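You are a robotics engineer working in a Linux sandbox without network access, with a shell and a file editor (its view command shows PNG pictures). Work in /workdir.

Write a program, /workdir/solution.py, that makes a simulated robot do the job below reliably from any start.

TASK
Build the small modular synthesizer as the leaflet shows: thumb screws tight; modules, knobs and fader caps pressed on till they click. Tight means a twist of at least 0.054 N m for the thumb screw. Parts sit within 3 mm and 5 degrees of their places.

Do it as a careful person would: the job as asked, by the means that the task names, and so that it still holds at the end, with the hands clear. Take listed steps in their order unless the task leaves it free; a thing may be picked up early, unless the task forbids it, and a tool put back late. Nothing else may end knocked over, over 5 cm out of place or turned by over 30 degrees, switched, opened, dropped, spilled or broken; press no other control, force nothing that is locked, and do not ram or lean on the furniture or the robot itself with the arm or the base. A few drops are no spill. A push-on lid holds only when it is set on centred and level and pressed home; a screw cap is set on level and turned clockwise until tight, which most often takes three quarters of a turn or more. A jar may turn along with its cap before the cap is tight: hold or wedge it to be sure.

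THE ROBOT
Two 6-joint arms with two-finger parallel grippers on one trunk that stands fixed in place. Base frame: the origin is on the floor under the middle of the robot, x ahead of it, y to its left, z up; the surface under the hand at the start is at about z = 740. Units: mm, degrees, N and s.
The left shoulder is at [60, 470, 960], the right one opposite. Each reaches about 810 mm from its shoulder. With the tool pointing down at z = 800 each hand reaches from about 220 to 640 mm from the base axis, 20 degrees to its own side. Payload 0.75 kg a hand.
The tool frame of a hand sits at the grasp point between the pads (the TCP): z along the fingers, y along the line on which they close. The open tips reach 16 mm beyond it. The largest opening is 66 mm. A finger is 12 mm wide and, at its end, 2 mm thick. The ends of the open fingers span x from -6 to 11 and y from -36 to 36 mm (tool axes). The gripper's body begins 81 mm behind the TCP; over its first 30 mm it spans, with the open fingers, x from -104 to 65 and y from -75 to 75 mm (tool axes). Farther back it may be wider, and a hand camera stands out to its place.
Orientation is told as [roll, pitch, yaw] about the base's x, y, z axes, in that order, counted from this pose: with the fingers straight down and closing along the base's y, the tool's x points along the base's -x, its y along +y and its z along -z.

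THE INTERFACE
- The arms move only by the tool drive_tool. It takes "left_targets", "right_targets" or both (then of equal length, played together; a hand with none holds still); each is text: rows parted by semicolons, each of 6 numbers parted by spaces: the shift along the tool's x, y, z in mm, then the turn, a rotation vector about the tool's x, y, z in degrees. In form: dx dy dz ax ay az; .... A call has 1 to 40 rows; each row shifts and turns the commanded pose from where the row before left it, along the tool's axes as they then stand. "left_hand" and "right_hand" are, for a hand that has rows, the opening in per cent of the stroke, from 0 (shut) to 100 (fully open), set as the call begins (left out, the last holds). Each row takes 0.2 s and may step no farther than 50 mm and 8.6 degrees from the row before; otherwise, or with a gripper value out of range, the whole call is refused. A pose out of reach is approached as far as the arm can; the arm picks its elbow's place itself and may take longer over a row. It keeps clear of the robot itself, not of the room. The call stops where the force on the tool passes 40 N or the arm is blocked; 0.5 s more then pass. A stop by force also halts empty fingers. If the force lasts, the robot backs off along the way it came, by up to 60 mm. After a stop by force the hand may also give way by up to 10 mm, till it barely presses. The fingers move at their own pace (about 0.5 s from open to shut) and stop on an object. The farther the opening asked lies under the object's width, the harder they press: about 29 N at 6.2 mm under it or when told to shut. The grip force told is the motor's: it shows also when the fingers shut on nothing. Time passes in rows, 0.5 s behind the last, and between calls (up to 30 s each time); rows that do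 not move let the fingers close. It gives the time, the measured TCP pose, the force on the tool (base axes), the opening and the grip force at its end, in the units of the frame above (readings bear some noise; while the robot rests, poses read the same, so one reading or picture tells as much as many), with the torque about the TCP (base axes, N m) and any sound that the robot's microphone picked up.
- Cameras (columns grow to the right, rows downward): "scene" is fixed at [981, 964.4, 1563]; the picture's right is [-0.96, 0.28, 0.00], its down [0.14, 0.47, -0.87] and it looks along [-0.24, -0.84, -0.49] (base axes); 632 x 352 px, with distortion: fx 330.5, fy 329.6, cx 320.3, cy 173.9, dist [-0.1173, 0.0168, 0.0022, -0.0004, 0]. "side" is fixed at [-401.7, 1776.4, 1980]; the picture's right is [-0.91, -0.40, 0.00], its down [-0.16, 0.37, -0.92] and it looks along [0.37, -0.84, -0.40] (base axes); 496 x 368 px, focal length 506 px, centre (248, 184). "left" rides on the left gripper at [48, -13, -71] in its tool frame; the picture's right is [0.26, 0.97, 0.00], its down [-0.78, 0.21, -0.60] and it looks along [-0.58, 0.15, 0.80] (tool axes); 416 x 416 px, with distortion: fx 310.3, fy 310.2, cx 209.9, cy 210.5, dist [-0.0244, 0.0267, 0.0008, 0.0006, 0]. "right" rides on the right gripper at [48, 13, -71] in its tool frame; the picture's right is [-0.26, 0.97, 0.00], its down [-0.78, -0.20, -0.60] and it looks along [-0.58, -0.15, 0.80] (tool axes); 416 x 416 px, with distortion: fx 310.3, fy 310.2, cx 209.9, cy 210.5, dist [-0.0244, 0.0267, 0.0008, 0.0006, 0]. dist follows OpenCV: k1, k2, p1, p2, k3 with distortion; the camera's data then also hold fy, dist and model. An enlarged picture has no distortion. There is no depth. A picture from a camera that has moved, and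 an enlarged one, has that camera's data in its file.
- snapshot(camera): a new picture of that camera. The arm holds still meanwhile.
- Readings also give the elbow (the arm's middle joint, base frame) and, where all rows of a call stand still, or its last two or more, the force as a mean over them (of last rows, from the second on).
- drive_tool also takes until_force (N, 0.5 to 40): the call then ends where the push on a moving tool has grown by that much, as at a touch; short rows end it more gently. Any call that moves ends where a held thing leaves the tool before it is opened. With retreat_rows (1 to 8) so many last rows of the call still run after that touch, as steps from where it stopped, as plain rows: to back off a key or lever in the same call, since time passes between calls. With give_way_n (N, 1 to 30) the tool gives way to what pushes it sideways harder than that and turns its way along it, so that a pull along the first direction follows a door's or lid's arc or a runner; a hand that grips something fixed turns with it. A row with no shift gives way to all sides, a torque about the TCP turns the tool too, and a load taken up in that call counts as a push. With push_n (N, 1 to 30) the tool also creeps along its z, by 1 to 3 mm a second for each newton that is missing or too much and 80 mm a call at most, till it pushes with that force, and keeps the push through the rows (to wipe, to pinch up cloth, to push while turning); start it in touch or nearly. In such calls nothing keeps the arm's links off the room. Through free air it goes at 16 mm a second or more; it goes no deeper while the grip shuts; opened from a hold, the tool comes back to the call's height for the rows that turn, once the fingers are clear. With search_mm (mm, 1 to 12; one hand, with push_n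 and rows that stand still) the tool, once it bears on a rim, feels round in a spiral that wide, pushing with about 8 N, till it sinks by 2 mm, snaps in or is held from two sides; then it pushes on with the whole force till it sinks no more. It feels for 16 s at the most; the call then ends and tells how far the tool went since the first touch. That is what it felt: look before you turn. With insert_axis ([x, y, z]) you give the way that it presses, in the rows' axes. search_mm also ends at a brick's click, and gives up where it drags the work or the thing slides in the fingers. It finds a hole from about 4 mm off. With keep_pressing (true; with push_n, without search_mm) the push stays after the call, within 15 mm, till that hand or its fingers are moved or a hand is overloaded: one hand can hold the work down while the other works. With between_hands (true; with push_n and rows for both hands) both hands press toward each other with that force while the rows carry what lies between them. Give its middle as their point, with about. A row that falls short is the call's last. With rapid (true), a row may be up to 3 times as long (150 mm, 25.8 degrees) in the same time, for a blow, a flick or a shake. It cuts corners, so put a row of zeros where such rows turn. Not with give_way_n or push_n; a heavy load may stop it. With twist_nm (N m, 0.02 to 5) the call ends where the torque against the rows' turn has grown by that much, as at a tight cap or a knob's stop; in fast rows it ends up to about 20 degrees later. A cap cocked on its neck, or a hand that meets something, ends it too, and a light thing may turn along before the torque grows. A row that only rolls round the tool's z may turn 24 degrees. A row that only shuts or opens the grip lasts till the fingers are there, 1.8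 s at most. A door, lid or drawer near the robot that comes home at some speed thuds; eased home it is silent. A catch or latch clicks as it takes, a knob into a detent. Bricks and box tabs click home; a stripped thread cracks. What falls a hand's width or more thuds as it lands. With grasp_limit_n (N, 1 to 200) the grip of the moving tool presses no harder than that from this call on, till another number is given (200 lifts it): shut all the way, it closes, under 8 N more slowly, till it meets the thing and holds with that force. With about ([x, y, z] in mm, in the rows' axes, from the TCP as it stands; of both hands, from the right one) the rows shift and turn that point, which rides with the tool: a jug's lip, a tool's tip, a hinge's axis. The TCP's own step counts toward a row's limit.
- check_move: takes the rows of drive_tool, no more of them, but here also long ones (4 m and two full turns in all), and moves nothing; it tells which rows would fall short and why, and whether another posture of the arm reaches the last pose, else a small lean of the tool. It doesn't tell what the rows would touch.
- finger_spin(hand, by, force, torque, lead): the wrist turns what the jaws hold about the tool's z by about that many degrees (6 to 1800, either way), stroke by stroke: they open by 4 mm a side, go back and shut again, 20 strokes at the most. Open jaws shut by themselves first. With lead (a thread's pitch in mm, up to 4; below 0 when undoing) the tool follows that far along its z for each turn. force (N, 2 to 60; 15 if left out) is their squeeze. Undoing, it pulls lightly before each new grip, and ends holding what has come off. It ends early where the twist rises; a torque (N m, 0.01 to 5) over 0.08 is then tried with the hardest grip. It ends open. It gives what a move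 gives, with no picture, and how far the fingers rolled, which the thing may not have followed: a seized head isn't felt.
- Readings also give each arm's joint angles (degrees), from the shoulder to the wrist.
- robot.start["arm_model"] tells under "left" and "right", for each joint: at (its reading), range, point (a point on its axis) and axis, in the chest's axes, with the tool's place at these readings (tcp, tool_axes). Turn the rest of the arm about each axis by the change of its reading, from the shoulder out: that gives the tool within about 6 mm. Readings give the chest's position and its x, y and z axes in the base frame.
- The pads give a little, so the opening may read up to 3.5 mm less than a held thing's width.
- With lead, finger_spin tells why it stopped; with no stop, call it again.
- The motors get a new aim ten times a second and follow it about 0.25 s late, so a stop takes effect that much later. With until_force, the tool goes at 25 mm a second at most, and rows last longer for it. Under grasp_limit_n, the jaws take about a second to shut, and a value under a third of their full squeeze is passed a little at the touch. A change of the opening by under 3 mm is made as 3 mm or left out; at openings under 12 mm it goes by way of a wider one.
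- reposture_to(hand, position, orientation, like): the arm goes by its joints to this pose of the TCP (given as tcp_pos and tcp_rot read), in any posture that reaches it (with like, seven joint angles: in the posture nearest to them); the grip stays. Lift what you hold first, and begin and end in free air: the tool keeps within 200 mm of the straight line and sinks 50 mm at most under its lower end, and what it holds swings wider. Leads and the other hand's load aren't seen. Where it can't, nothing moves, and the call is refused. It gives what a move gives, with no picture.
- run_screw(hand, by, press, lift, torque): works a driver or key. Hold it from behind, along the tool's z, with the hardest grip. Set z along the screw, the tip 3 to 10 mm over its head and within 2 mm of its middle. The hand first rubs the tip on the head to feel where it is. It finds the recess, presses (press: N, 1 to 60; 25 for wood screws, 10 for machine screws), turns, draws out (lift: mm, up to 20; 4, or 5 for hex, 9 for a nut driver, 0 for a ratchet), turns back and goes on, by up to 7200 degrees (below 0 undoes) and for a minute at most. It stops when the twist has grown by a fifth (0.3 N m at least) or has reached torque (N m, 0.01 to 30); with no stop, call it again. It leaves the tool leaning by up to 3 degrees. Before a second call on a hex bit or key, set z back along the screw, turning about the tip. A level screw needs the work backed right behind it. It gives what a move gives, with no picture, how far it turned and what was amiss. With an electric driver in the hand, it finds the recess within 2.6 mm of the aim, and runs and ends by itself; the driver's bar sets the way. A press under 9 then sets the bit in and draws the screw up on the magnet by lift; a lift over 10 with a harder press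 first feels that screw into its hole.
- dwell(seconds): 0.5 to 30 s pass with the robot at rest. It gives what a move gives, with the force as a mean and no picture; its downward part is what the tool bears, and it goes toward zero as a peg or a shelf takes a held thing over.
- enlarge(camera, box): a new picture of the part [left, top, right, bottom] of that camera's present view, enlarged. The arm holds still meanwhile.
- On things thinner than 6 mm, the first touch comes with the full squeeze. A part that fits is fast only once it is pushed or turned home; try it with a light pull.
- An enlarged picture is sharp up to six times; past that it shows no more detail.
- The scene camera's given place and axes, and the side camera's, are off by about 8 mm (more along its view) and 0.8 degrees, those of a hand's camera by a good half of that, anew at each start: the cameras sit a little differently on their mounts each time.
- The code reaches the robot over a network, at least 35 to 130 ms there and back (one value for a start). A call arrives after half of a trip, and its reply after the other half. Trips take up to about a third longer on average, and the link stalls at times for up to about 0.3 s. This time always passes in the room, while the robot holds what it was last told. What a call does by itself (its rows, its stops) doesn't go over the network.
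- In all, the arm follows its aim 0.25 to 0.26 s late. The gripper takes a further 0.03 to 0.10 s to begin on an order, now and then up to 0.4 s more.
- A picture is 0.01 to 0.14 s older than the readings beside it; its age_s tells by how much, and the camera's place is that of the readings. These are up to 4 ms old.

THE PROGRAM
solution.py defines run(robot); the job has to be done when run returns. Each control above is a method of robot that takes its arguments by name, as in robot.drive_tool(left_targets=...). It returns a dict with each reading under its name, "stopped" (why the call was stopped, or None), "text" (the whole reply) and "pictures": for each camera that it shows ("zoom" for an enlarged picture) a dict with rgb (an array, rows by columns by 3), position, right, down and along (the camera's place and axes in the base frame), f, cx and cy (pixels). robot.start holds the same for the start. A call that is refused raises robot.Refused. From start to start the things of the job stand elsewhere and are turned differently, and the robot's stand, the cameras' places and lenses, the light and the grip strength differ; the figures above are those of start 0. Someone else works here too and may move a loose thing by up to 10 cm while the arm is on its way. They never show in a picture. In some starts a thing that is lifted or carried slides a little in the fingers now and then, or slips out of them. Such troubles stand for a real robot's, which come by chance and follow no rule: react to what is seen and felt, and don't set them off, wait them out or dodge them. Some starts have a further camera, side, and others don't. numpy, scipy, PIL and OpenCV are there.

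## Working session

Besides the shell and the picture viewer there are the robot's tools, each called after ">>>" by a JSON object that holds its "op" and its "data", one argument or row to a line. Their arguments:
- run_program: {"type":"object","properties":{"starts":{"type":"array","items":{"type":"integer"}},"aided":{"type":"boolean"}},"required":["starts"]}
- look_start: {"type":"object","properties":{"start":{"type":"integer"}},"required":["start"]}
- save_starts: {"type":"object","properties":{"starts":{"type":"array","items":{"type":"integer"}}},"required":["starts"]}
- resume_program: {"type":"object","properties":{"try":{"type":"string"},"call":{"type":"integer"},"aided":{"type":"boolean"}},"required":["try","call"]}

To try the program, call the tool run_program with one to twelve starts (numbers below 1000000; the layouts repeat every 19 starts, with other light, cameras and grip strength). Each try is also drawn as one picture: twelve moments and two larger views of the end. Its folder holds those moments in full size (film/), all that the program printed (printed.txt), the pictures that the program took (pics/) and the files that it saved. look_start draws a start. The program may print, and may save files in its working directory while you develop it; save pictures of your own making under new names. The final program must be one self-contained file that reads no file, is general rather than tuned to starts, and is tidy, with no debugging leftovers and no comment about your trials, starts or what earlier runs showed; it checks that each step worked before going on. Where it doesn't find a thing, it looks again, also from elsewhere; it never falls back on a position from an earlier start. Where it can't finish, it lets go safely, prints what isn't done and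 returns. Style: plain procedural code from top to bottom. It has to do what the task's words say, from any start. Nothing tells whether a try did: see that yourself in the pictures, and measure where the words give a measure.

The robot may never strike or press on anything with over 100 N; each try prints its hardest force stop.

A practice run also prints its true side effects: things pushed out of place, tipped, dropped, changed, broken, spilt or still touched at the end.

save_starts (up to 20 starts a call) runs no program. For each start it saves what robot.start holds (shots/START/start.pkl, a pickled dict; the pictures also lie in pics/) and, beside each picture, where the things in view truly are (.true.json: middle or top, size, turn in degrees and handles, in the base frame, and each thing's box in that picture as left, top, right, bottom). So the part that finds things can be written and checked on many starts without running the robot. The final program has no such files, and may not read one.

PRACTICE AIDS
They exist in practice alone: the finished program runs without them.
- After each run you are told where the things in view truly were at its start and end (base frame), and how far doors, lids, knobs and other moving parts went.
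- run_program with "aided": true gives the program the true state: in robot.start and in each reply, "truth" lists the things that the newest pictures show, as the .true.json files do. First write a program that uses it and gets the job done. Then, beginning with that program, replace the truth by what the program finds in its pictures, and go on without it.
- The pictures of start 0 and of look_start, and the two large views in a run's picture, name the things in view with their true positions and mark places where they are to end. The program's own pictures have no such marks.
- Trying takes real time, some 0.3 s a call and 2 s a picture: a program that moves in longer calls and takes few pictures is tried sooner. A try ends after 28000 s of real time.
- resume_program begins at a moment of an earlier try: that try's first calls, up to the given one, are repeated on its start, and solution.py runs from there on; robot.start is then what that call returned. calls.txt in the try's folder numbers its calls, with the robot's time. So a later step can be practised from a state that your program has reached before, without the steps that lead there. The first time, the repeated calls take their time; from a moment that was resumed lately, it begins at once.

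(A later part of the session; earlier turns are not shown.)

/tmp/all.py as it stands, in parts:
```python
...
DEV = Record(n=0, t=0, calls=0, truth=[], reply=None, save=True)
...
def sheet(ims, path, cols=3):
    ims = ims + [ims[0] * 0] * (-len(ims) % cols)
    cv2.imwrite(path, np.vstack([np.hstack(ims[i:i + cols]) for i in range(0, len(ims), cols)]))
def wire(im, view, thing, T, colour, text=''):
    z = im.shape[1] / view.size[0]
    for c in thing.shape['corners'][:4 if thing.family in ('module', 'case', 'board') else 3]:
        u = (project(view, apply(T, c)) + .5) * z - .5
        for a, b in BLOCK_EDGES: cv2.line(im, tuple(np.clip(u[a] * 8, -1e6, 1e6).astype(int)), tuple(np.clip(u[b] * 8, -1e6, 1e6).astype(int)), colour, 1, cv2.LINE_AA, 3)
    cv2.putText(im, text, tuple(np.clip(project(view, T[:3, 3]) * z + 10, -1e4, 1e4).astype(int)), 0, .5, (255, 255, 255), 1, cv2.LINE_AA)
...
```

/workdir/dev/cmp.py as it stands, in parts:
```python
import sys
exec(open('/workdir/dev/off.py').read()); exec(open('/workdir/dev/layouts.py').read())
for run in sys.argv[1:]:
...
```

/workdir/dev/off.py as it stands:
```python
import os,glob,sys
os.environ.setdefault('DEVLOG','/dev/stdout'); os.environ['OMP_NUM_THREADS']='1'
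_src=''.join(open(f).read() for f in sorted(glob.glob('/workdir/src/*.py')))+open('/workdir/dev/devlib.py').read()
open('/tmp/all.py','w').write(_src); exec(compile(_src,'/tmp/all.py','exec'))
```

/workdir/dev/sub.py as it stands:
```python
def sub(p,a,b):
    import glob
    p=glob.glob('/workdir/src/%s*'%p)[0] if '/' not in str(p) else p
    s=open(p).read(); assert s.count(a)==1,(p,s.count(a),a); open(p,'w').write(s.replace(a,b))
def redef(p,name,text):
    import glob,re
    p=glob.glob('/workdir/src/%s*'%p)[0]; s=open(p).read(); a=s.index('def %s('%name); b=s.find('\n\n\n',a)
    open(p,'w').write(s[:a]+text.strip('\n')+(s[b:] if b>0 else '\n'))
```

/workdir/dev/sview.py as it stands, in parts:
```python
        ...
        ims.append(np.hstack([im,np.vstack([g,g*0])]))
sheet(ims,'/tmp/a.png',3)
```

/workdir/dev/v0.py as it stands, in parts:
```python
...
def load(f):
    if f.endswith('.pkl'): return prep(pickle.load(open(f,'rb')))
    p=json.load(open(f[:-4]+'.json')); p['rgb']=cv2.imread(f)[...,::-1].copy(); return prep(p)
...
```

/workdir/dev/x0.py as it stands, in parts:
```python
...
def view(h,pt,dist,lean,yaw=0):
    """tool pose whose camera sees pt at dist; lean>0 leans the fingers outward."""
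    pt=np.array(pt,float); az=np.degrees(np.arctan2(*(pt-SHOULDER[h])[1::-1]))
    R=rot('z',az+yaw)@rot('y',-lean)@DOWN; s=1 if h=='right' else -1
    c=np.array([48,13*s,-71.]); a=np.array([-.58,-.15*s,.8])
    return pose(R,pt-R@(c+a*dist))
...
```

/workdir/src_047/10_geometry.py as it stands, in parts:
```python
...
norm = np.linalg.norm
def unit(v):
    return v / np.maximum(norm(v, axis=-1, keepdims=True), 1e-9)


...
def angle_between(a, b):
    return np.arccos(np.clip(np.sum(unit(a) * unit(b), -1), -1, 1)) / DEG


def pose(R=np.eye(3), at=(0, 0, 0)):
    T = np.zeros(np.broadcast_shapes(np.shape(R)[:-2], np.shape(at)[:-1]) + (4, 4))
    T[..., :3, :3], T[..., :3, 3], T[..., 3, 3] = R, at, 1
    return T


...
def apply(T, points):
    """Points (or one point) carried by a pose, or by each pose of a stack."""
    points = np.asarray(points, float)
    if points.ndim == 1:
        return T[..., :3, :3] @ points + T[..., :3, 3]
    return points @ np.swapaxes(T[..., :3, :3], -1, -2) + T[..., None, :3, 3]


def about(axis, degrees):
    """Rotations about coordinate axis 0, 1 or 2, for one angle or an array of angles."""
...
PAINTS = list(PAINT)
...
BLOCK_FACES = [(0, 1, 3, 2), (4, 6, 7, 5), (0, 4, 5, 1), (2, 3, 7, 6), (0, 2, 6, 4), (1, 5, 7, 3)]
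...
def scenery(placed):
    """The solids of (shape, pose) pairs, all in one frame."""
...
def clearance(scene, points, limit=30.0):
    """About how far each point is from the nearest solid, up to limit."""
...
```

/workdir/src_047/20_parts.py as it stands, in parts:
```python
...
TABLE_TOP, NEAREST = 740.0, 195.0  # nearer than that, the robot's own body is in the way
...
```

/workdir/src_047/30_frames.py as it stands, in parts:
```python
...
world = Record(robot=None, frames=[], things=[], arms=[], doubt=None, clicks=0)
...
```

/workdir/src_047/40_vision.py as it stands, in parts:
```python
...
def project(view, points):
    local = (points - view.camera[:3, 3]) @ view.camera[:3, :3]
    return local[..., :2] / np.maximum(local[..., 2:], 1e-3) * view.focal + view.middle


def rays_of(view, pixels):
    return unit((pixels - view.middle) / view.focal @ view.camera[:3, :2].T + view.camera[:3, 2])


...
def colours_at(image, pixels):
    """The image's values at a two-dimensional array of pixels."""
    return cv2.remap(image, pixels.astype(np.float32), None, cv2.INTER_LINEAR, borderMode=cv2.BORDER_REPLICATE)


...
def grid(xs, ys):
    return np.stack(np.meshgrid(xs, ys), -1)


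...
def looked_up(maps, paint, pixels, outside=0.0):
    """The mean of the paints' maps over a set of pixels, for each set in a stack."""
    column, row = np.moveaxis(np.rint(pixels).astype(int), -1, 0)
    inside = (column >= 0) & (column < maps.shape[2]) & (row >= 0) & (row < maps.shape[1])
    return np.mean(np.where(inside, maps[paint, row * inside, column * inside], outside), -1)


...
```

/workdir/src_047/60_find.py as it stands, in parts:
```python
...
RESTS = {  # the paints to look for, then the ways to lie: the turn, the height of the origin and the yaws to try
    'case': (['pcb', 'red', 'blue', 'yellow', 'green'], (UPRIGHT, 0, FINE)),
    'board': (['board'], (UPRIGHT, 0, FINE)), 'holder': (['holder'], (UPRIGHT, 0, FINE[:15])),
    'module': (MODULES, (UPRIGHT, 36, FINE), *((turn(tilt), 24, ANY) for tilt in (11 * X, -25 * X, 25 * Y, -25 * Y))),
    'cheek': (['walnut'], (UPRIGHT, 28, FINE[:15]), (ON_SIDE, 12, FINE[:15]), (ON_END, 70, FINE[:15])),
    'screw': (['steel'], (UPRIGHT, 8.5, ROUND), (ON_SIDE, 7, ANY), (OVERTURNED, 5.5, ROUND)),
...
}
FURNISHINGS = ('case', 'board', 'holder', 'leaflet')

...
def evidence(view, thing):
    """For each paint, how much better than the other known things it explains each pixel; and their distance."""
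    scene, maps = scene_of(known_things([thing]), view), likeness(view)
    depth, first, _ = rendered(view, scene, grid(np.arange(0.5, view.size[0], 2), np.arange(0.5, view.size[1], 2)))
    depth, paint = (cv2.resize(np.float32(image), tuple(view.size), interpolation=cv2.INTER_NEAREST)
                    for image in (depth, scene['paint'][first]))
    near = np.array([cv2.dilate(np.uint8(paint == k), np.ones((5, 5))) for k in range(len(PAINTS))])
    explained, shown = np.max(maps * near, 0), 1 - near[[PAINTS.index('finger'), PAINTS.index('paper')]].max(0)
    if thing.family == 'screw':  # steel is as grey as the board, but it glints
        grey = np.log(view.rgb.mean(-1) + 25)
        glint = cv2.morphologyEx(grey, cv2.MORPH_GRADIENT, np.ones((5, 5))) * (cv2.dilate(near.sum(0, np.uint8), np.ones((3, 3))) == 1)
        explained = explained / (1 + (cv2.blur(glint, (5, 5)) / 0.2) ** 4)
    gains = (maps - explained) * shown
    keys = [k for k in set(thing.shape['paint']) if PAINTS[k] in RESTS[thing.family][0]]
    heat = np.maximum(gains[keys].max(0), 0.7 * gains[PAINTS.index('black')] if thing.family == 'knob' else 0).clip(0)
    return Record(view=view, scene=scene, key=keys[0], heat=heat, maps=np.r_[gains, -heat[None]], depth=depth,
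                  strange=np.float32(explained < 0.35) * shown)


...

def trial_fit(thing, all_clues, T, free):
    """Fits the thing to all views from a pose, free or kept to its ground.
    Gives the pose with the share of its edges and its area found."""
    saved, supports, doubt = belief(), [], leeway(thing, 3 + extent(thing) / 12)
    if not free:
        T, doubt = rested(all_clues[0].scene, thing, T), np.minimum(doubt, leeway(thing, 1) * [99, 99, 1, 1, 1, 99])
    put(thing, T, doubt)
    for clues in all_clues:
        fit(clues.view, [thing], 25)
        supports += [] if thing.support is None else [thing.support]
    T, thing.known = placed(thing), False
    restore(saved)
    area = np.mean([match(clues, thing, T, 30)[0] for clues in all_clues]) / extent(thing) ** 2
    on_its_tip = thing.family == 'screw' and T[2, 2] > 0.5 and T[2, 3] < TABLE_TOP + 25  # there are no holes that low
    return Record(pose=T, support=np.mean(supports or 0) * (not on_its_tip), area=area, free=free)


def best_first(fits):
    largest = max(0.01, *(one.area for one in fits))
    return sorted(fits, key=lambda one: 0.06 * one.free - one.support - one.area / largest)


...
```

```bash
cd /workdir; cat dev/devlib.py | cut -c1-170 | head -90; cat /tmp/hv_*.txt | grep -v Mishap | cut -c10-110 | awk '{k=$3 $4 $(NF-3) $(NF-2) $(NF-1) $NF; if (k!=p) print; p=k}'
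```

```text
# ---------------------------------------------------------------- dev only
import pickle, time, os
np.set_printoptions(precision=2, suppress=True, linewidth=220)
LOG = open(os.environ.get('DEVLOG', 'log.txt'), 'a')
DEV = Record(n=0, t=0, calls=0, truth=[], reply=None, save=True)
def log(*a): print('%6.1f' % DEV.t, *a, file=LOG, flush=True)
def log_reply(arm, r, aim, rows):
    DEV.t = r['time']; DEV.reply = r
    extra = [l for l in r['text'].split('\n') if not l.startswith(('left_', 'right_', 'time', 'stops so', 'chest', 'head', 'left joints', 'right joints'))]
    log('   .', arm.name[0], rows, apply(placed(arm.tool), TIP).round(1), 'lag', (aim - arm.links.angles), 'F', arm.force.round(0), 'w', arm.width, r[arm.name + '_grip_fo
def draw(view, text=''):
    im = cv2.resize(np.clip(view.rgb, 0, 255).astype(np.uint8), (624, 624), interpolation=cv2.INTER_CUBIC)[..., ::-1].copy(); z = 624 / view.size[0]
    if hasattr(view, 'edges'):
        for u, f in zip(project(view, view.edges.point) * 0 + view.edges.pixel, view.found):
            cv2.circle(im, tuple(np.round(((u + .5) * z - .5) * 16).astype(int)), 14, (0, 255, 0) if f else (255, 0, 255), -1, cv2.LINE_AA, 4)
    cv2.putText(im, text, (4, 616), 0, .6, (0, 255, 255), 1, cv2.LINE_AA)
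    return im
def where(t):
    T = placed(t); return '%s %s yaw %.1f tilt %.1f' % (t.name, T[:3, 3].round(1), heading(T[:3, 0]), angle_between(T[:3, 2], Z))
class Recorder:
    def __init__(s, robot):
        s.robot, s.start, s.Refused, s.f = robot, robot.start, robot.Refused, open('calls.pkl', 'wb'); pickle.dump(robot.start, s.f)
    def __getattr__(s, name):
        def call(**kw):
            r = getattr(s.robot, name)(**kw); DEV.calls += 1
            pics = {k: {**p, 'rgb': cv2.imencode('.png', p['rgb'])[1]} for k, p in (r.get('pictures') or {}).items()}
            pickle.dump((name, kw, {**r, 'pictures': pics}), s.f); s.f.flush()
            if r.get('truth'): DEV.truth = r['truth']
            return r
        return call


NAMES = {'small synthesizer case': 'case', 'walnut cheek': 'cheek', 'oscillator module': 'red module', 'filter module': 'blue module', 'envelope module': 'yellow module',
         'mixer module': 'green module', 'output module': 'white module', 'thumb screw': 'screw', 'red topped knob': 'red knob', 'blue topped knob': 'blue knob',
         'yellow topped knob': 'yellow knob', 'white topped knob': 'white knob', 'green fader cap': 'cap'}
def load_calls(path):
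    f = open(path + '/calls.pkl', 'rb'); start = pickle.load(f); calls = []
    while True:
        try: name, kw, r = pickle.load(f)
        except Exception: break
        calls.append((name, kw, r))
    return start, calls
def decoded(p): return {**p, 'rgb': cv2.imdecode(p['rgb'], 1)}
def true_pose(t):
    kind = NAMES.get(t['name'], {'module holder': 'holder', 'knob board': 'board'}.get(t['name']))
    if kind is None or t['tilt'] > 1: return kind, None
    dz = {'case': -22, 'holder': -17, 'module': 3, 'screw': 6.5, 'board': -10.5}.get(kind.split()[-1], 0)
    return kind, pose(about(2, t['yaw']), np.add(t['centre'], dz * Z))
def sheet(ims, path, cols=3):
    ims = ims + [ims[0] * 0] * (-len(ims) % cols)
    cv2.imwrite(path, np.vstack([np.hstack(ims[i:i + cols]) for i in range(0, len(ims), cols)]))
def wire(im, view, thing, T, colour, text=''):
    z = im.shape[1] / view.size[0]
    for c in thing.shape['corners'][:4 if thing.family in ('module', 'case', 'board') else 3]:
        u = (project(view, apply(T, c)) + .5) * z - .5
        for a, b in BLOCK_EDGES: cv2.line(im, tuple(np.clip(u[a] * 8, -1e6, 1e6).astype(int)), tuple(np.clip(u[b] * 8, -1e6, 1e6).astype(int)), colour, 1, cv2.LINE_AA, 3)
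    cv2.putText(im, text, tuple(np.clip(project(view, T[:3, 3]) * z + 10, -1e4, 1e4).astype(int)), 0, .5, (255, 255, 255), 1, cv2.LINE_AA)
def colour_stats(v, stats, but=()):
    likeness(v); sc = scene_of(known_things(but)); px = grid(np.arange(0, v.size[0], 2), np.arange(0, v.size[1], 2)); _, first, facing = rendered(v, sc, px)
    paint = sc['paint'][first]; seen = colours_at(v.rgb, px)
    for k, n in enumerate(PAINTS):
        for up in (0, 1):
            m = cv2.erode(np.uint8((paint == k) & ((facing[..., 2] > .7) == up)), np.ones((3, 3))) > 0
            if m.sum() > 8: stats.setdefault((n, up), []).append(np.median(np.log(seen[m] + 12) - v.tint, 0))
def show_stats(stats):
    for (n, up), a in sorted(stats.items()):
        a = np.array(a); g = a - np.log(np.add(PAINT[n], 12)); l = g.mean(1); c = g - l[:, None]
        print('%-7s' % n, 'top ' if up else 'side', '%3d' % len(a), (np.exp(np.median(a, 0)) - 12).round(0), 'light', np.percentile(l, [3, 50, 97]), 'chroma', np.median(c
def log_view(view, text=''):
    DEV.n += 1
    log('view', DEV.n, text, ' '.join('%s:%.2f' % (t.name.replace(' ', '_'), t.support) for t in known_things() if t.support is not None))
    if DEV.save: cv2.imwrite('v%03d.jpg' % DEV.n, draw(view, '%d %s' % (DEV.n, text)))
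def log_fits(thing, all_clues, fits):
    log('fits', thing.name, ' | '.join('s%.2f a%.2f %s tilt %.0f hz %.0f hx %.0f' % (f.support, f.area, f.pose[:3, 3].round(0), angle_between(f.pose[:3, 2], Z), heading(f
    if DEV.save:
        saved = belief(); ims = []; put(thing, fits[0].pose, 0)
        for c in all_clues: fit(c.view, [thing]); ims.append(draw(c.view, thing.name))
        restore(saved); thing.known = False; DEV.n += 1; cv2.imwrite('f%03d.jpg' % DEV.n, np.hstack(ims[-2:]))
def log_plan(thing, ends, cost, checks):
    log('plan', where(thing), 'cost %.1f checks %d' % (cost, checks), ' > '.join('%s %s lean %.0f/%.0f op %.0f' % (e.arm.name[0], e.target[:3, 3].round(), angle_between(e
def checkpoint(tag):
    robot, world.robot = world.robot, None
    pickle.dump((world, DEV.n), open('cp_%s.pkl' % tag, 'wb')); world.robot = robot; log('CHECKPOINT', tag, 'call', DEV.calls)
def from_checkpoint(path, robot):
    w, DEV.n = pickle.load(open(path, 'rb')) if isinstance(path, str) else pickle.loads(path); vars(world).update(vars(w)); world.robot = robot
    vars(world).setdefault('work_poses', {}); vars(world).setdefault('edge', 250)
    for t in world.things:
        if t.name.startswith('finger'): t.name, t.family = t.family + ' finger', 'finger'
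        t.shape = SHAPES[t.name]; vars(t).setdefault('missed', False); vars(t).setdefault('turns', 0); vars(t).setdefault('seat', None)
        if vars(t).pop('fitted', False): t.seat, t.known = inv(placed(world.case)) @ placed(t), False
165 349 cheek False [279.  -1. 773.] [([280.0, 0.0, 763.0], 0)]
171 255 cheek True [ 478. -248.  763.] [([474.0, -255.0, 765.0], 111)]
171 278 cheek False [405. -87. 839.] [([414.0, -59.0, 790.0], 90)]
172 205 cheek True [ 551. -181.  764.] [([694.0, -315.0, 763.0], 0)]
172 326 cheek True [385.  -1. 764.] [([504.0, -103.0, 771.0], 0)]
172 470 red module True [441. 315. 783.] [([428.0, 314.0, 780.0], 7)]
172 538 blue module True [573. 311. 776.] [([560.0, 311.0, 773.0], 0)]
172 559 blue module True [559. 285. 780.] [([545.0, 284.0, 777.0], 20)]
172 666 green module True [371. 312. 776.] [([356.0, 311.0, 773.0], 0)]
172 684 green module True [368. 312. 776.] [([354.0, 310.0, 773.0], 0)]
172 706 green module True [430. 317. 775.] [([416.0, 316.0, 772.0], 4)]
172 774 white module True [508. 312. 776.] [([495.0, 311.0, 773.0], 0)]
172 797 white module True [507. 190. 765.] [([494.0, 190.0, 762.0], 11)]
172 819 white module True [493. 179. 764.] [([479.0, 179.0, 762.0], 19)]
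172 844 white module True [486. 168. 761.] [([474.0, 168.0, 759.0], 8)]
172 866 white module False [486. 168. 803.] [([553.0, 140.0, 757.0], 164)]
177 237 cheek True [ 562. -247.  768.] [([575.0, -242.0, 768.0], 5)]
177 289 cheek False [373. 131. 821.] [([404.0, 140.0, 802.0], 20)]
177 1206 red module True [326. 306. 797.] [([336.0, 308.0, 794.0], 28)]
177 1315 yellow module True [596. 378. 761.] [([605.0, 383.0, 759.0], 8)]
177 1379 green module False [356. 184. 840.] [([362.0, 189.0, 815.0], 3)]
177 1466 green module True [351. 185. 817.] [([361.0, 188.0, 815.0], 3)]
177 1484 green module False [349. 186. 856.] [([362.0, 184.0, 815.0], 3)]
177 1514 green module True [319. 182. 769.] [([365.0, 182.0, 815.0], 3)]
177 1529 green module False [319. 182. 773.] [([351.0, 184.0, 811.0], 31)]
178 256 cheek True [ 602. -302.  753.] [([600.0, -295.0, 751.0], 88)]
178 278 cheek True [ 596. -298.  747.] [([597.0, -296.0, 751.0], 88)]
178 303 cheek True [ 539. -253.  760.] [([539.0, -249.0, 760.0], 90)]
178 353 cheek True [293.  19. 748.] [([290.0, 21.0, 748.0], 90)]
178 412 cheek True [240. -33. 762.] [([238.0, -31.0, 763.0], 0)]
178 510 red module True [341. 327. 776.] [([337.0, 329.0, 773.0], 0)]
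178 531 red module True [342. 326. 776.] [([339.0, 328.0, 773.0], 0)]
178 596 blue module True [470. 339. 776.] [([466.0, 342.0, 773.0], 0)]
178 619 blue module True [471. 339. 776.] [([468.0, 342.0, 773.0], 0)]
178 735 green module False [327. 184. 839.] [([316.0, 196.0, 812.0], 23)]
188 221 cheek True [ 434. -311.  766.] [([571.0, -286.0, 748.0], 90)]
```

```bash
cd /workdir && cat > /tmp/l1.py <<'E'
exec(open('/workdir/dev/off.py').read())
ims=[]
for n in ['165_0349','171_0278','172_0866','177_0289','177_1379','177_1529','178_0735','177_1206']:
    d=pickle.load(open('dev/lost/%s.pkl'%n,'rb'))
    for v in d['views'][:2]:
        im=np.clip(v.rgb,0,255).astype(np.uint8)[...,::-1].copy(); im=cv2.resize(im,(400,400)); cv2.putText(im,n,(4,390),0,.6,(0,255,255),1); ims.append(im)
sheet(ims,'/tmp/a.png',4)
E
python3 /tmp/l1.py
```

```text
(no output)
```

View /tmp/a.png

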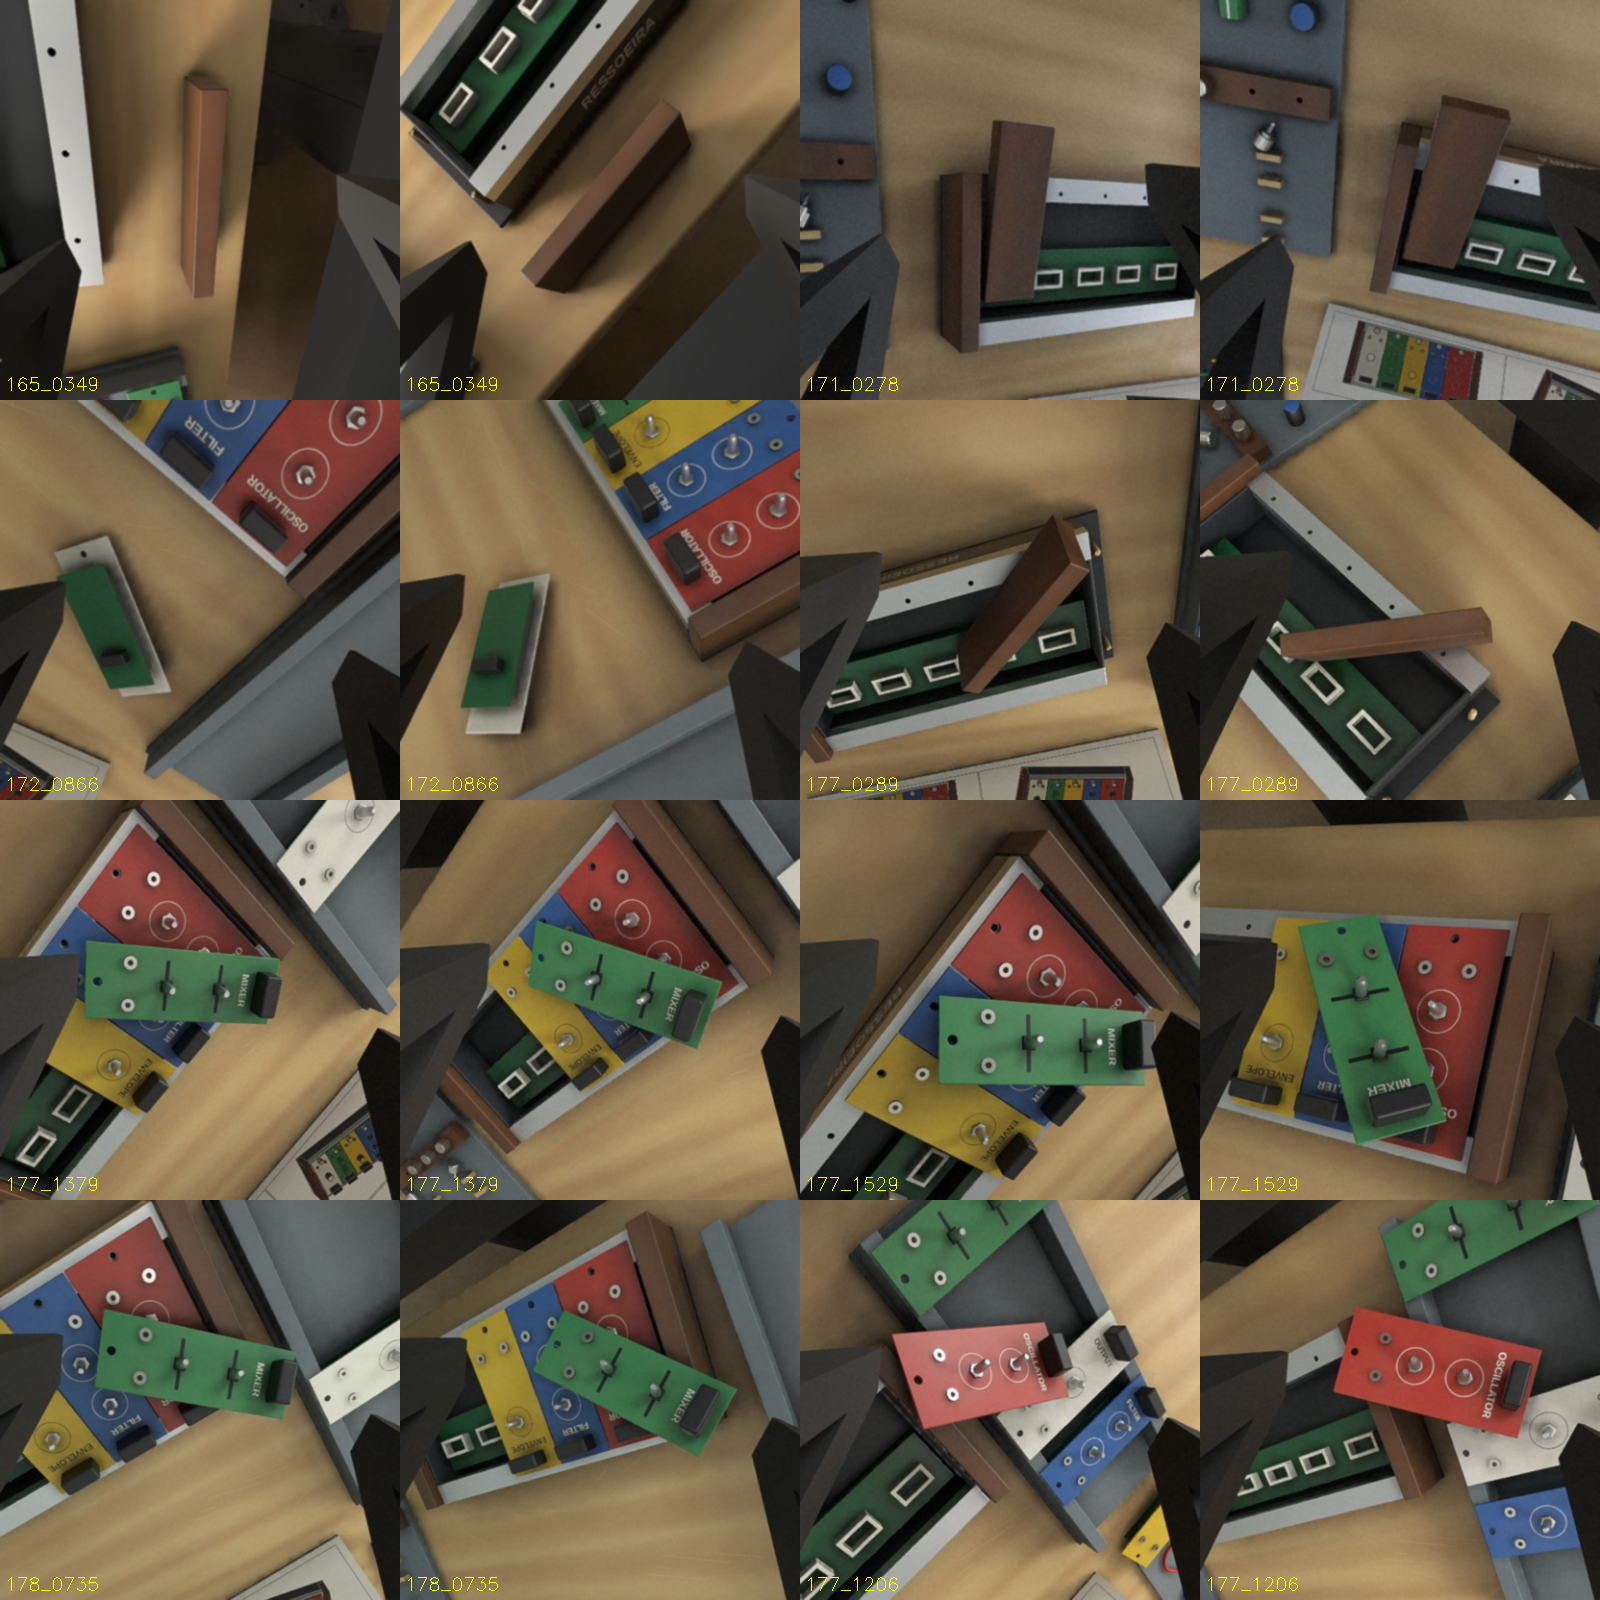

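```bash
cd /workdir && cat src/50_motion.py | sed -n 1,178p | cut -c1-150; grep -n "def skin" -A12 src/55_paths.py
```

```text
# ---------------------------------------------------------------- driving the arms
# arm.aim holds the joint angles of the commanded pose. Friction lets a joint trail its aim: by
# TRAIL[1] when it moves the positive way and by TRAIL[0] the other way.

TRAIL = np.array([[-0.1, -1.0, -0.3, -0.08, -0.12, -0.1], [0.1, 0.3, 0.15, 0.08, 0.08, 0.1]])
STIFFNESS = np.array([0.75, 4.6, 4.0, 1.4, 0.65, 0.2])  # N m for each degree
STROKE = 66.0
TIP = np.array([3.2, 0, 16.3])  # the middle of the fingertips, in the tool's axes
PADS = TIP - 4 * Z


def read_pose(reply, side):
    roll, pitch, yaw = reply[side + '_tcp_rot']
    return pose(about(2, yaw) @ about(1, pitch) @ about(0, roll) @ POINTING_DOWN, reply[side + '_tcp_pos'])


def new_arm(side, start):
    out = 1 if side == 'left' else -1
    arm = Record(name=side, out=out, shoulder=pose(at=(60, 470 * out, 960)), signs=np.array([-out, 1, 1, -out, 1, -out]),
                 holds=None, aim=None, failures=[])
    picture = arm.lens = start['pictures'][side]
    axes = Rotation.from_matrix(np.c_[picture['right'], picture['down'], picture['along']]).as_matrix()
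    arm.base = new_frame('base', None, arm.shoulder, (5, 4, 3, 0.3, 0.3, 0))
    arm.links = new_frame('links', arm.base, pose(), (0.7, 0.7, 0.7, 2, 2, 3), angles=np.zeros(6))
    arm.links.offsets = np.zeros(6)
    arm.tool = new_frame('tool', arm.links, pose(), 0)
    arm.camera = new_frame('camera', arm.tool, inv(read_pose(start, side)) @ pose(axes, picture['position']), (4, 3, 5, 0.5, 0.5, 0.5))
    arm.fingers = [new_thing(f'{s} finger') for s in SIGNS]
    for finger in arm.fingers:
        put(finger, pose(), 0, arm.tool)
    world.arms.append(arm)
    return arm


def set_fingers(arm, width):
    arm.width = width
    for s, finger in zip(SIGNS, arm.fingers):
        finger.pose = pose(at=(0, s * width / 2, 0))


def take_readings(reply):
    """Sets both arms' links and fingers from a reply. The error of the last posture fades as an arm moves."""
    for arm in world.arms:
        q = np.delete(reply[arm.name + '_joint angles'], 2) * arm.signs
        effect = jacobian(q) / np.repeat([4, 1.2], 3)[:, None]
        miss = step_between(arm.shoulder @ linkage(q)[0], read_pose(reply, arm.name)) / np.repeat([4, 1.2], 3)
        q = q + np.linalg.solve(effect.T @ effect + np.eye(6), effect.T @ miss)
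        kept = np.exp(-norm(q - arm.links.angles) / 25)
        arm.tool.pose = nudged(pose(), kept * step_between(pose(), arm.tool.pose))
        world.doubt[arm.tool.slot] *= kept
        world.doubt[:, arm.tool.slot] *= kept
        loosen(arm.tool, np.sqrt(1 - kept ** 2) * np.repeat([0.4, 0.12], 3))
        arm.links.angles, arm.links.pose = q, linkage(q + arm.links.offsets)[0]
        set_fingers(arm, reply[arm.name + '_gripper_width'])
        arm.force = np.array(reply.get(arm.name + '_mean force', reply[arm.name + '_ft_force']))
        if arm.aim is None:
            arm.aim = q


def begin(robot):
    world.robot, world.frames, world.things, world.arms, world.doubt = robot, [], [], [], np.zeros((0, 0))
    world.table, world.edge, world.work_poses = new_thing('table'), NEAREST, {}
    put(world.table, pose(at=TABLE_TOP * Z), 0)
    world.left, world.right = new_arm('left', robot.start), new_arm('right', robot.start)
    take_readings(robot.dwell(seconds=0.5))


def rows_of(arm, aims):
    path = linkage(np.array([arm.aim, *aims]))[0]
    steps = inv(path[:-1]) @ path[1:]
    return [' '.join(f'{value:.3f}' for value in row) for row in np.c_[steps[:, :3, 3], turn_of(steps)]]


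def lost_hold(arm):
    """Whether the fingers have shut on nothing. A screw's stud is too thin to tell."""
    return arm.holds is not None and arm.width < min(2, arm.holds.width - 4)


def listen(reply):
    """Counts the catches that are heard to take, less those heard to let go again. Any reply may tell of them."""
    heard = str(reply.get('heard'))
    world.clicks += heard.count('snap') + heard.count('click') - heard.count('pop')
    return reply


def clicked():
    """Whether the part at hand has clicked home."""
    return world.clicks > 0


def drive(arm, aims, opening=None, **options):
    """Commands a row for each set of joint angles, and the opening in mm. A stop that wasn't asked for is a mishap."""
    rows = rows_of(arm, aims)
    if opening is not None:
        options[arm.name + '_hand'] = float(np.clip(100 * opening / STROKE, 0, 100))
    for first in range(0, len(rows), 40):
        reply = listen(world.robot.drive_tool(**{arm.name + '_targets': '; '.join(rows[first:first + 40])}, **options))
        take_readings(reply)
        log_reply(arm, reply, aims[-1], len(rows))  # dev
        cut_short = reply['stopped'] or 'out of reach' in reply['text']
        if cut_short:
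            break
    if not cut_short:
        arm.aim = np.array(aims[-1])
    elif reply['stopped'] or not bears(arm):
        arm.aim = arm.links.angles
    if lost_hold(arm):
        raise Mishap(f'the {arm.holds.name} slipped out of the fingers')
    if reply['stopped'] and 'twist_nm' not in options:
        raise Mishap(reply['stopped'])
    return reply


def set_grip(arm, opening):
    drive(arm, [arm.aim] * 2, opening)


def relax(arm):
    """In free air no joint is farther from its aim than friction allows: a greater gap is a drift of the aim."""
    arm.aim = arm.links.angles + np.clip(arm.aim - arm.links.angles, *TRAIL)


def spaced(corners, stride=42):
    """Joint angles along the lines between corners, close enough together to be rows."""
    rows = []
    for a, b in zip(corners, corners[1:]):
        path = linkage(np.linspace(a, b, 13))[0]
        steps = inv(path[:-1]) @ path[1:]
        count = 12 * max(norm(steps[:, :3, 3], axis=1).max() / stride, norm(turn_of(steps), axis=1).max() / min(8.2, stride / 3))
        rows.extend(np.linspace(a, b, int(count) + 2)[1:])
    return rows


def follow(arm, corners, opening=None, stride=42):
    """Moves through sets of joint angles, aiming past each by as much as the joints will trail."""
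    ways = np.diff([arm.links.angles, *corners], axis=0)
    aims = corners + TRAIL.mean(0) + 0.8 * np.ptp(TRAIL, axis=0) * np.clip(ways / 0.2, -1, 1)
    reply = drive(arm, spaced([arm.aim, *aims], stride), opening)
    relax(arm)
    return reply


def bears(arm):
    """Whether the tool is pushed upward by more than the joints' friction can account for."""
    return arm.force[2] > 7.5


def nudge(arm, T, point=TIP):
    """One small step that brings a point of the tool toward where the pose T has it.
    The large joints move in jerks, so each of them is only used where that pays."""
    q, weights = arm.links.angles, np.array([1, 1, 0.8, 0.7, 0.7, 1])
    miss = step_between(placed(arm.tool) @ pose(at=point), T @ pose(at=point)) * weights
    effect, choices = jacobian(q + arm.links.offsets, point) * weights[:, None], []
    for large in itertools.product((0, 1), repeat=3):
        used = effect * (*large, 1, 1, 1)
        step = np.linalg.solve(used.T @ used + 0.05 * np.eye(6), used.T @ miss)
        choices.append((np.sum((used @ step - miss) ** 2) + np.sum((0.13 * used) ** 2), step))
    step = min(choices, key=lambda choice: choice[0])[1]
    aim = np.where(abs(step) > 0.05, q + step + np.where(step > 0, TRAIL[1], TRAIL[0]), 0.85 * arm.aim + 0.15 * q)
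    reply = drive(arm, [*spaced([arm.aim, aim], 12), aim])
    if not bears(arm):
        arm.aim = arm.aim + np.sign(step) * ((arm.links.angles - q) * np.sign(step) > 0.08) * (abs(step) > 0.05)
        relax(arm)
    return reply


def miss_of(arm, T, point=TIP):
    return apply(T, point) - apply(placed(arm.tool), point)


def creep(arm, T, tolerance=0.6, point=TIP, tries=8):
    """Nudges till a point of the tool is where the pose T has it; its height matters less."""
    for _ in range(tries):
        if norm(miss_of(arm, T, point) * [1, 1, 0.4]) < tolerance and norm(step_between(placed(arm.tool), T)[3:]) < 2.2:
            return
        nudge(arm, T, point)


10:def skin(solids, spacing):
11-    """Points on the faces of blocks, each given by its corners."""
12-    points = []
13-    for corners in solids:
14-        grid = corners.reshape(2, 2, 2, 3)
15-        counts = [int(norm(np.diff(grid, axis=k), axis=-1).max() / spacing) + 2 for k in range(3)]
16-        a, b, c = (np.linspace((1, 0), (0, 1), count) for count in counts)
17-        outer = np.pad(np.zeros(np.subtract(counts, 2), bool), 1, constant_values=True)
18-        points.append(np.einsum('ai,bj,ck,ijkx->abcx', a, b, c, grid)[outer])
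19-    return np.concatenate(points)
20-
21-
22-FINGER_SKIN = np.r_[skin(SHAPES['1 finger']['corners'][:2], 20),
```

```bash
cd /workdir && ls runs | tr '\n' ' ' | cut -c1-900; echo; grep -ah " fits \(cheek\|.* module\)" runs/*/log.txt | sed -E 's/.*fits ([a-z ]+) s([0-9.]+) a([-0-9.]+).*/\1 \2 \3/;' >/dev/null; grep -ah " fits \(cheek\|[a-z]* module\)" runs/*/log.txt | python3 -c "
import sys,re,collections
h=collections.defaultdict(list)
for l in sys.stdin:
    m=re.search(r'fits ([a-z ]+) s([0-9.]+) a([-0-9.]+)',l); h[m[1].split()[-1]].append((float(m[2]),float(m[3])))
import numpy as np
for k,v in h.items():
    v=np.array(v); print(k,len(v)); print(np.histogram2d(v[:,0],v[:,1],[[0,.4,.5,.6,.7,.8,.9,1.01],[-9,.08,.15,.25,.4,.6,9]])[0].astype(int))"
```

```text
003_start0 004_start1 004_start2 004_start3 004_start4 004_start5 004_start6 004_start7 004_start8 004_start9 005_start10 005_start11 005_start12 005_start13 005_start14 005_start15 005_start16 005_start17 005_start18 006_start0 007_start0 007_start12 007_start3 008_start0 008_start7 009_start0 010_start0 010_start7 011_start21 012_start21 012_start26 012_start36 013_start19 013_start26 013_start36 014_start19 015_start19 016_start19 017_start19 018_start19 019_start19 020_start19 021_start19 022_start19 023_start19 024_start19 024_start24 024_start36 025_start19 025_start23 025_start26 026_start28 026_start34 026_start55 027_start40 027_start42 027_start45 027_start47 027_start48 027_start49 027_start50 027_start51 027_start53 027_start54 027_start56 027_start74 028_start39 028_start41 028_start42 028_start43 028_start44 028_start46 028_start47 028_start48 028_start51 028_start52 028_st

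module 659
[[ 22   6  40  45  20   4]
 [  0   1   2   1   1   1]
 [ 10   1   1   0   0   1]
 [  5   0   1   0   0  11]
 [  0   0   0   0   0 151]
 [  0   0   0   0   0 180]
 [  0   0   0   0   1 154]]
cheek 704
[[127  39  23  32  17  19]
 [  7  43  32  13  14   2]
 [  5  33   8   3  13   3]
 [  4   3   3   5  27   4]
 [  1   0   1  10  34   5]
 [  0   2  11  16  83   3]
 [  2   4  16  18  19   0]]
```

```bash
cd /workdir && python3 - <<'E'
exec(open('dev/sub.py').read())
sub('60',"""    explained, shown = np.max(maps * near, 0), 1""","""    eye, rays = view.camera[:3, 3], rays_of(view, grid(*map(np.arange, view.size)))
    near[[PAINTS.index(name) for name in FLOOR_PAINTS]] |= eye[0] + rays[..., 0] * depth < world.edge
    explained, shown = np.max(maps * near, 0), 1""")
sub('60',"""FURNISHINGS = (""","""FLOOR_PAINTS = ('walnut', 'black', 'steel')  # what shows beyond the table's edge looks like these
FURNISHINGS = (""")
sub('60',"""def trial_fit(""",'''def patches(form):
    """Points on the open faces of a shape's larger blocks, with the faces' paints and their normals times the points' areas."""
    rows, scene = [], scenery([(form, pose())])
    for k in np.flatnonzero((form['radius'] == 0) & (form['extent'] > 15)):
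        for (a, b, _, c), normal in zip(form['corners'][k][BLOCK_FACES], form['normals'][k]):
            shares = grid(*((np.arange(count) + 0.5) / count for count in np.ceil(norm([b - a, c - a], axis=1) / 9))).reshape(-1, 2)
            area = norm(np.cross(b - a, c - a)) / len(shares)
            rows += [(*point, *normal * area, form['paint'][k]) for point in a + shares @ [b - a, c - a] if area > 25]
    rows = np.array(rows)
    rows = rows[clearance(scene, rows[:, :3] + 15 * unit(rows[:, 3:6]) * np.reshape((0.1, 0.5), (2, 1, 1))).min(0) > 0]
    return Record(points=rows[:, :3], normals=rows[:, 3:6], paint=rows[:, 6].astype(int))


def coverage(all_clues, faces, poses):
    """How much of the views a thing's faces explain at each of some poses. Nothing lies under the table's top."""
    points, total = apply(poses, faces.points), 0
    normals = faces.normals @ np.swapaxes(poses[:, :3, :3], 1, 2)
    for clues in all_clues:
        back = clues.view.camera[:3, 3] - points
        far, pixels = norm(back, axis=-1), project(clues.view, points)
        areas = np.sum(normals * back, -1).clip(0) / far ** 3 * (far < colours_at(clues.depth, pixels) + 12)
        total = total + np.sum(areas * looked_up(clues.maps, faces.paint[:, None], pixels[..., None, :]), 1)
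    return total * 0.95 ** (TABLE_TOP - points[..., 2].min(1)).clip(0)


def free_search(thing, all_clues, point):
    """The poses that explain most of the views, for a large part that may lie anyhow and on anything near a point."""
    chance, faces = np.random.default_rng(0), patches(thing.shape)
    places = np.array(list(itertools.product(*[range(-100, 101, 5)] * 2, range(10, 100, 5)))) + [*point[:2], TABLE_TOP]
    heat = np.prod([looked_up(cv2.blur(clues.heat, (41, 41))[None], 0, project(clues.view, places)[:, None]) for clues in all_clues], 0)
    weights = heat ** 2 + 1e-12
    turns = np.array([about(2, yaw) @ R for R, _, _ in RESTS[thing.family][1:] for yaw in range(0, 360, 10)])
    poses = pose(turns, chance.choice(places, len(turns), p=weights / weights.sum()))
    for count, spread in zip(np.geomspace(len(poses), 8, 36).astype(int), np.geomspace(14, 0.7, 36)):
        steps = chance.normal(0, spread, (len(poses), 16, 6)) * (chance.random((len(poses), 16, 6)) < 0.5) * (np.arange(16) > 0)[:, None]
        turned = Rotation.from_rotvec(steps[..., 3:], degrees=True).as_matrix() @ poses[:, None, :3, :3]
        trials = pose(turned, poses[:, None, :3, 3] + steps[..., :3])
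        scores = coverage(all_clues, faces, trials.reshape(-1, 4, 4)).reshape(-1, 16)
        poses = trials[np.arange(len(poses)), scores.argmax(1)][np.argsort(-scores.max(1))[:count]]
    return list(poses)


def trial_fit(''')
E
cat > dev/bench.py <<'E'
exec(open('/workdir/dev/off.py').read())
LOG=open('/dev/null','w'); DEV.save=False
names=sys.argv[1:] or sorted(os.path.basename(f)[:-4] for f in glob.glob('/workdir/dev/lost/*.pkl'))
ims=[]
for n in names:
    d=pickle.load(open('/workdir/dev/lost/%s.pkl'%n,'rb')); vars(world).update(vars(d['world'])); thing=d['thing']; thing.known=False
    for v in d['views']: v.rgb=v.rgb.astype(np.float32)
    t0=time.time(); cl=[evidence(v,thing) for v in d['views']]
    opts=free_search(thing,cl,d['T'][:3,3]); t1=time.time()
    fits=best_first([trial_fit(thing,cl,T,True) for T in opts]); b=fits[0]
    print(n,thing.name,d['ok'],[(t['centre'],t['tilt']) for t in d['truth'][-1:]],'->',b.pose[:3,3].round(),'tilt %.0f'%angle_between(b.pose[:3,2],Z),' '.join('%.2f/%.2f'%(f.support,f.area) for f in fits[:5]),'%.1f %.1f'%(t1-t0,time.time()-t1),flush=True)
    for c in cl[:2]:
        im=cv2.resize(np.clip(c.view.rgb,0,255).astype(np.uint8)[...,::-1].copy(),(400,400)); wire(im,c.view,thing,opts[0],(255,0,255)); wire(im,c.view,thing,b.pose,(0,255,0),n); ims.append(im)
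sheet(ims[:16],'/tmp/a.png',4)
E
python3 -c "import scipy; print(scipy.__version__)"; python3 dev/bench.py 165_0349 171_0278 171_0255 177_0289 177_1379 177_1529 178_0735 177_1206
```

```text
1.16.1Traceback (most recent call last):
  File "/workdir/dev/bench.py", line 9, in <module>
    opts=free_search(thing,cl,d['T'][:3,3]); t1=time.time()
  File "/tmp/all.py", line 1162, in free_search
    turned = Rotation.from_rotvec(steps[..., 3:], degrees=True).as_matrix() @ poses[:, None, :3, :3]
             ~~~~~~~~~~~~~~~~~~~~^^^^^^^^^^^^^^^^^^^^^^^^^^^^^^
  File "scipy/spatial/transform/_rotation.pyx", line 1280, in scipy.spatial.transform._rotation.Rotation.from_rotvec
ValueError: Expected `rot_vec` to have shape (3,) or (N, 3), got (108, 16, 3)
```

```bash
cd /workdir && python3 - <<'E'
exec(open('dev/sub.py').read())
sub('60',"""turned = Rotation.from_rotvec(steps[..., 3:], degrees=True).as_matrix() @ poses[:, None, :3, :3]""","""turned = about(2, steps[..., 5]) @ poses[:, None, :3, :3] @ about(0, steps[..., 3]) @ about(1, steps[..., 4])""")
E
python3 dev/bench.py 165_0349 171_0278 171_0255 177_0289 177_1379 177_1529 178_0735 177_1206
```

```text
165_0349 cheek False [([280.0, 0.0, 763.0], 0)] -> [276.  -3. 767.] tilt 9 0.65/0.16 0.62/0.16 0.62/0.16 0.61/0.16 0.61/0.16 3.7 1.0
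171_0278 cheek False [([414.0, -59.0, 790.0], 90)] -> [417. -52. 791.] tilt 91 0.84/0.79 0.65/0.76 0.64/0.77 0.62/0.78 0.61/0.77 3.6 0.6
171_0255 cheek True [([474.0, -255.0, 765.0], 111)] -> [ 479. -247.  765.] tilt 111 0.73/0.83 0.72/0.83 0.68/0.84 0.67/0.84 0.66/0.84 3.9 1.1
177_0289 cheek False [([404.0, 140.0, 802.0], 20)] -> [394. 136. 802.] tilt 20 0.84/0.46 0.84/0.46 0.84/0.46 0.84/0.46 0.84/0.46 2.9 0.7
177_1379 green module False [([362.0, 189.0, 815.0], 3)] -> [351. 186. 818.] tilt 3 0.90/0.85 0.90/0.85 0.90/0.85 0.90/0.85 0.90/0.85 4.2 1.5
177_1529 green module False [([351.0, 184.0, 811.0], 31)] -> [340. 182. 813.] tilt 31 0.94/0.60 0.94/0.60 0.94/0.60 0.94/0.60 0.94/0.60 4.3 1.6
178_0735 green module False [([316.0, 196.0, 812.0], 23)] -> [318. 194. 814.] tilt 24 0.94/0.91 0.94/0.91 0.94/0.91 0.94/0.91 0.94/0.91 3.5 0.9
177_1206 red module True [([336.0, 308.0, 794.0], 28)] -> [326. 306. 797.] tilt 28 0.86/0.80 0.86/0.80 0.86/0.80 0.86/0.80 0.86/0.80 4.2 1.2
```

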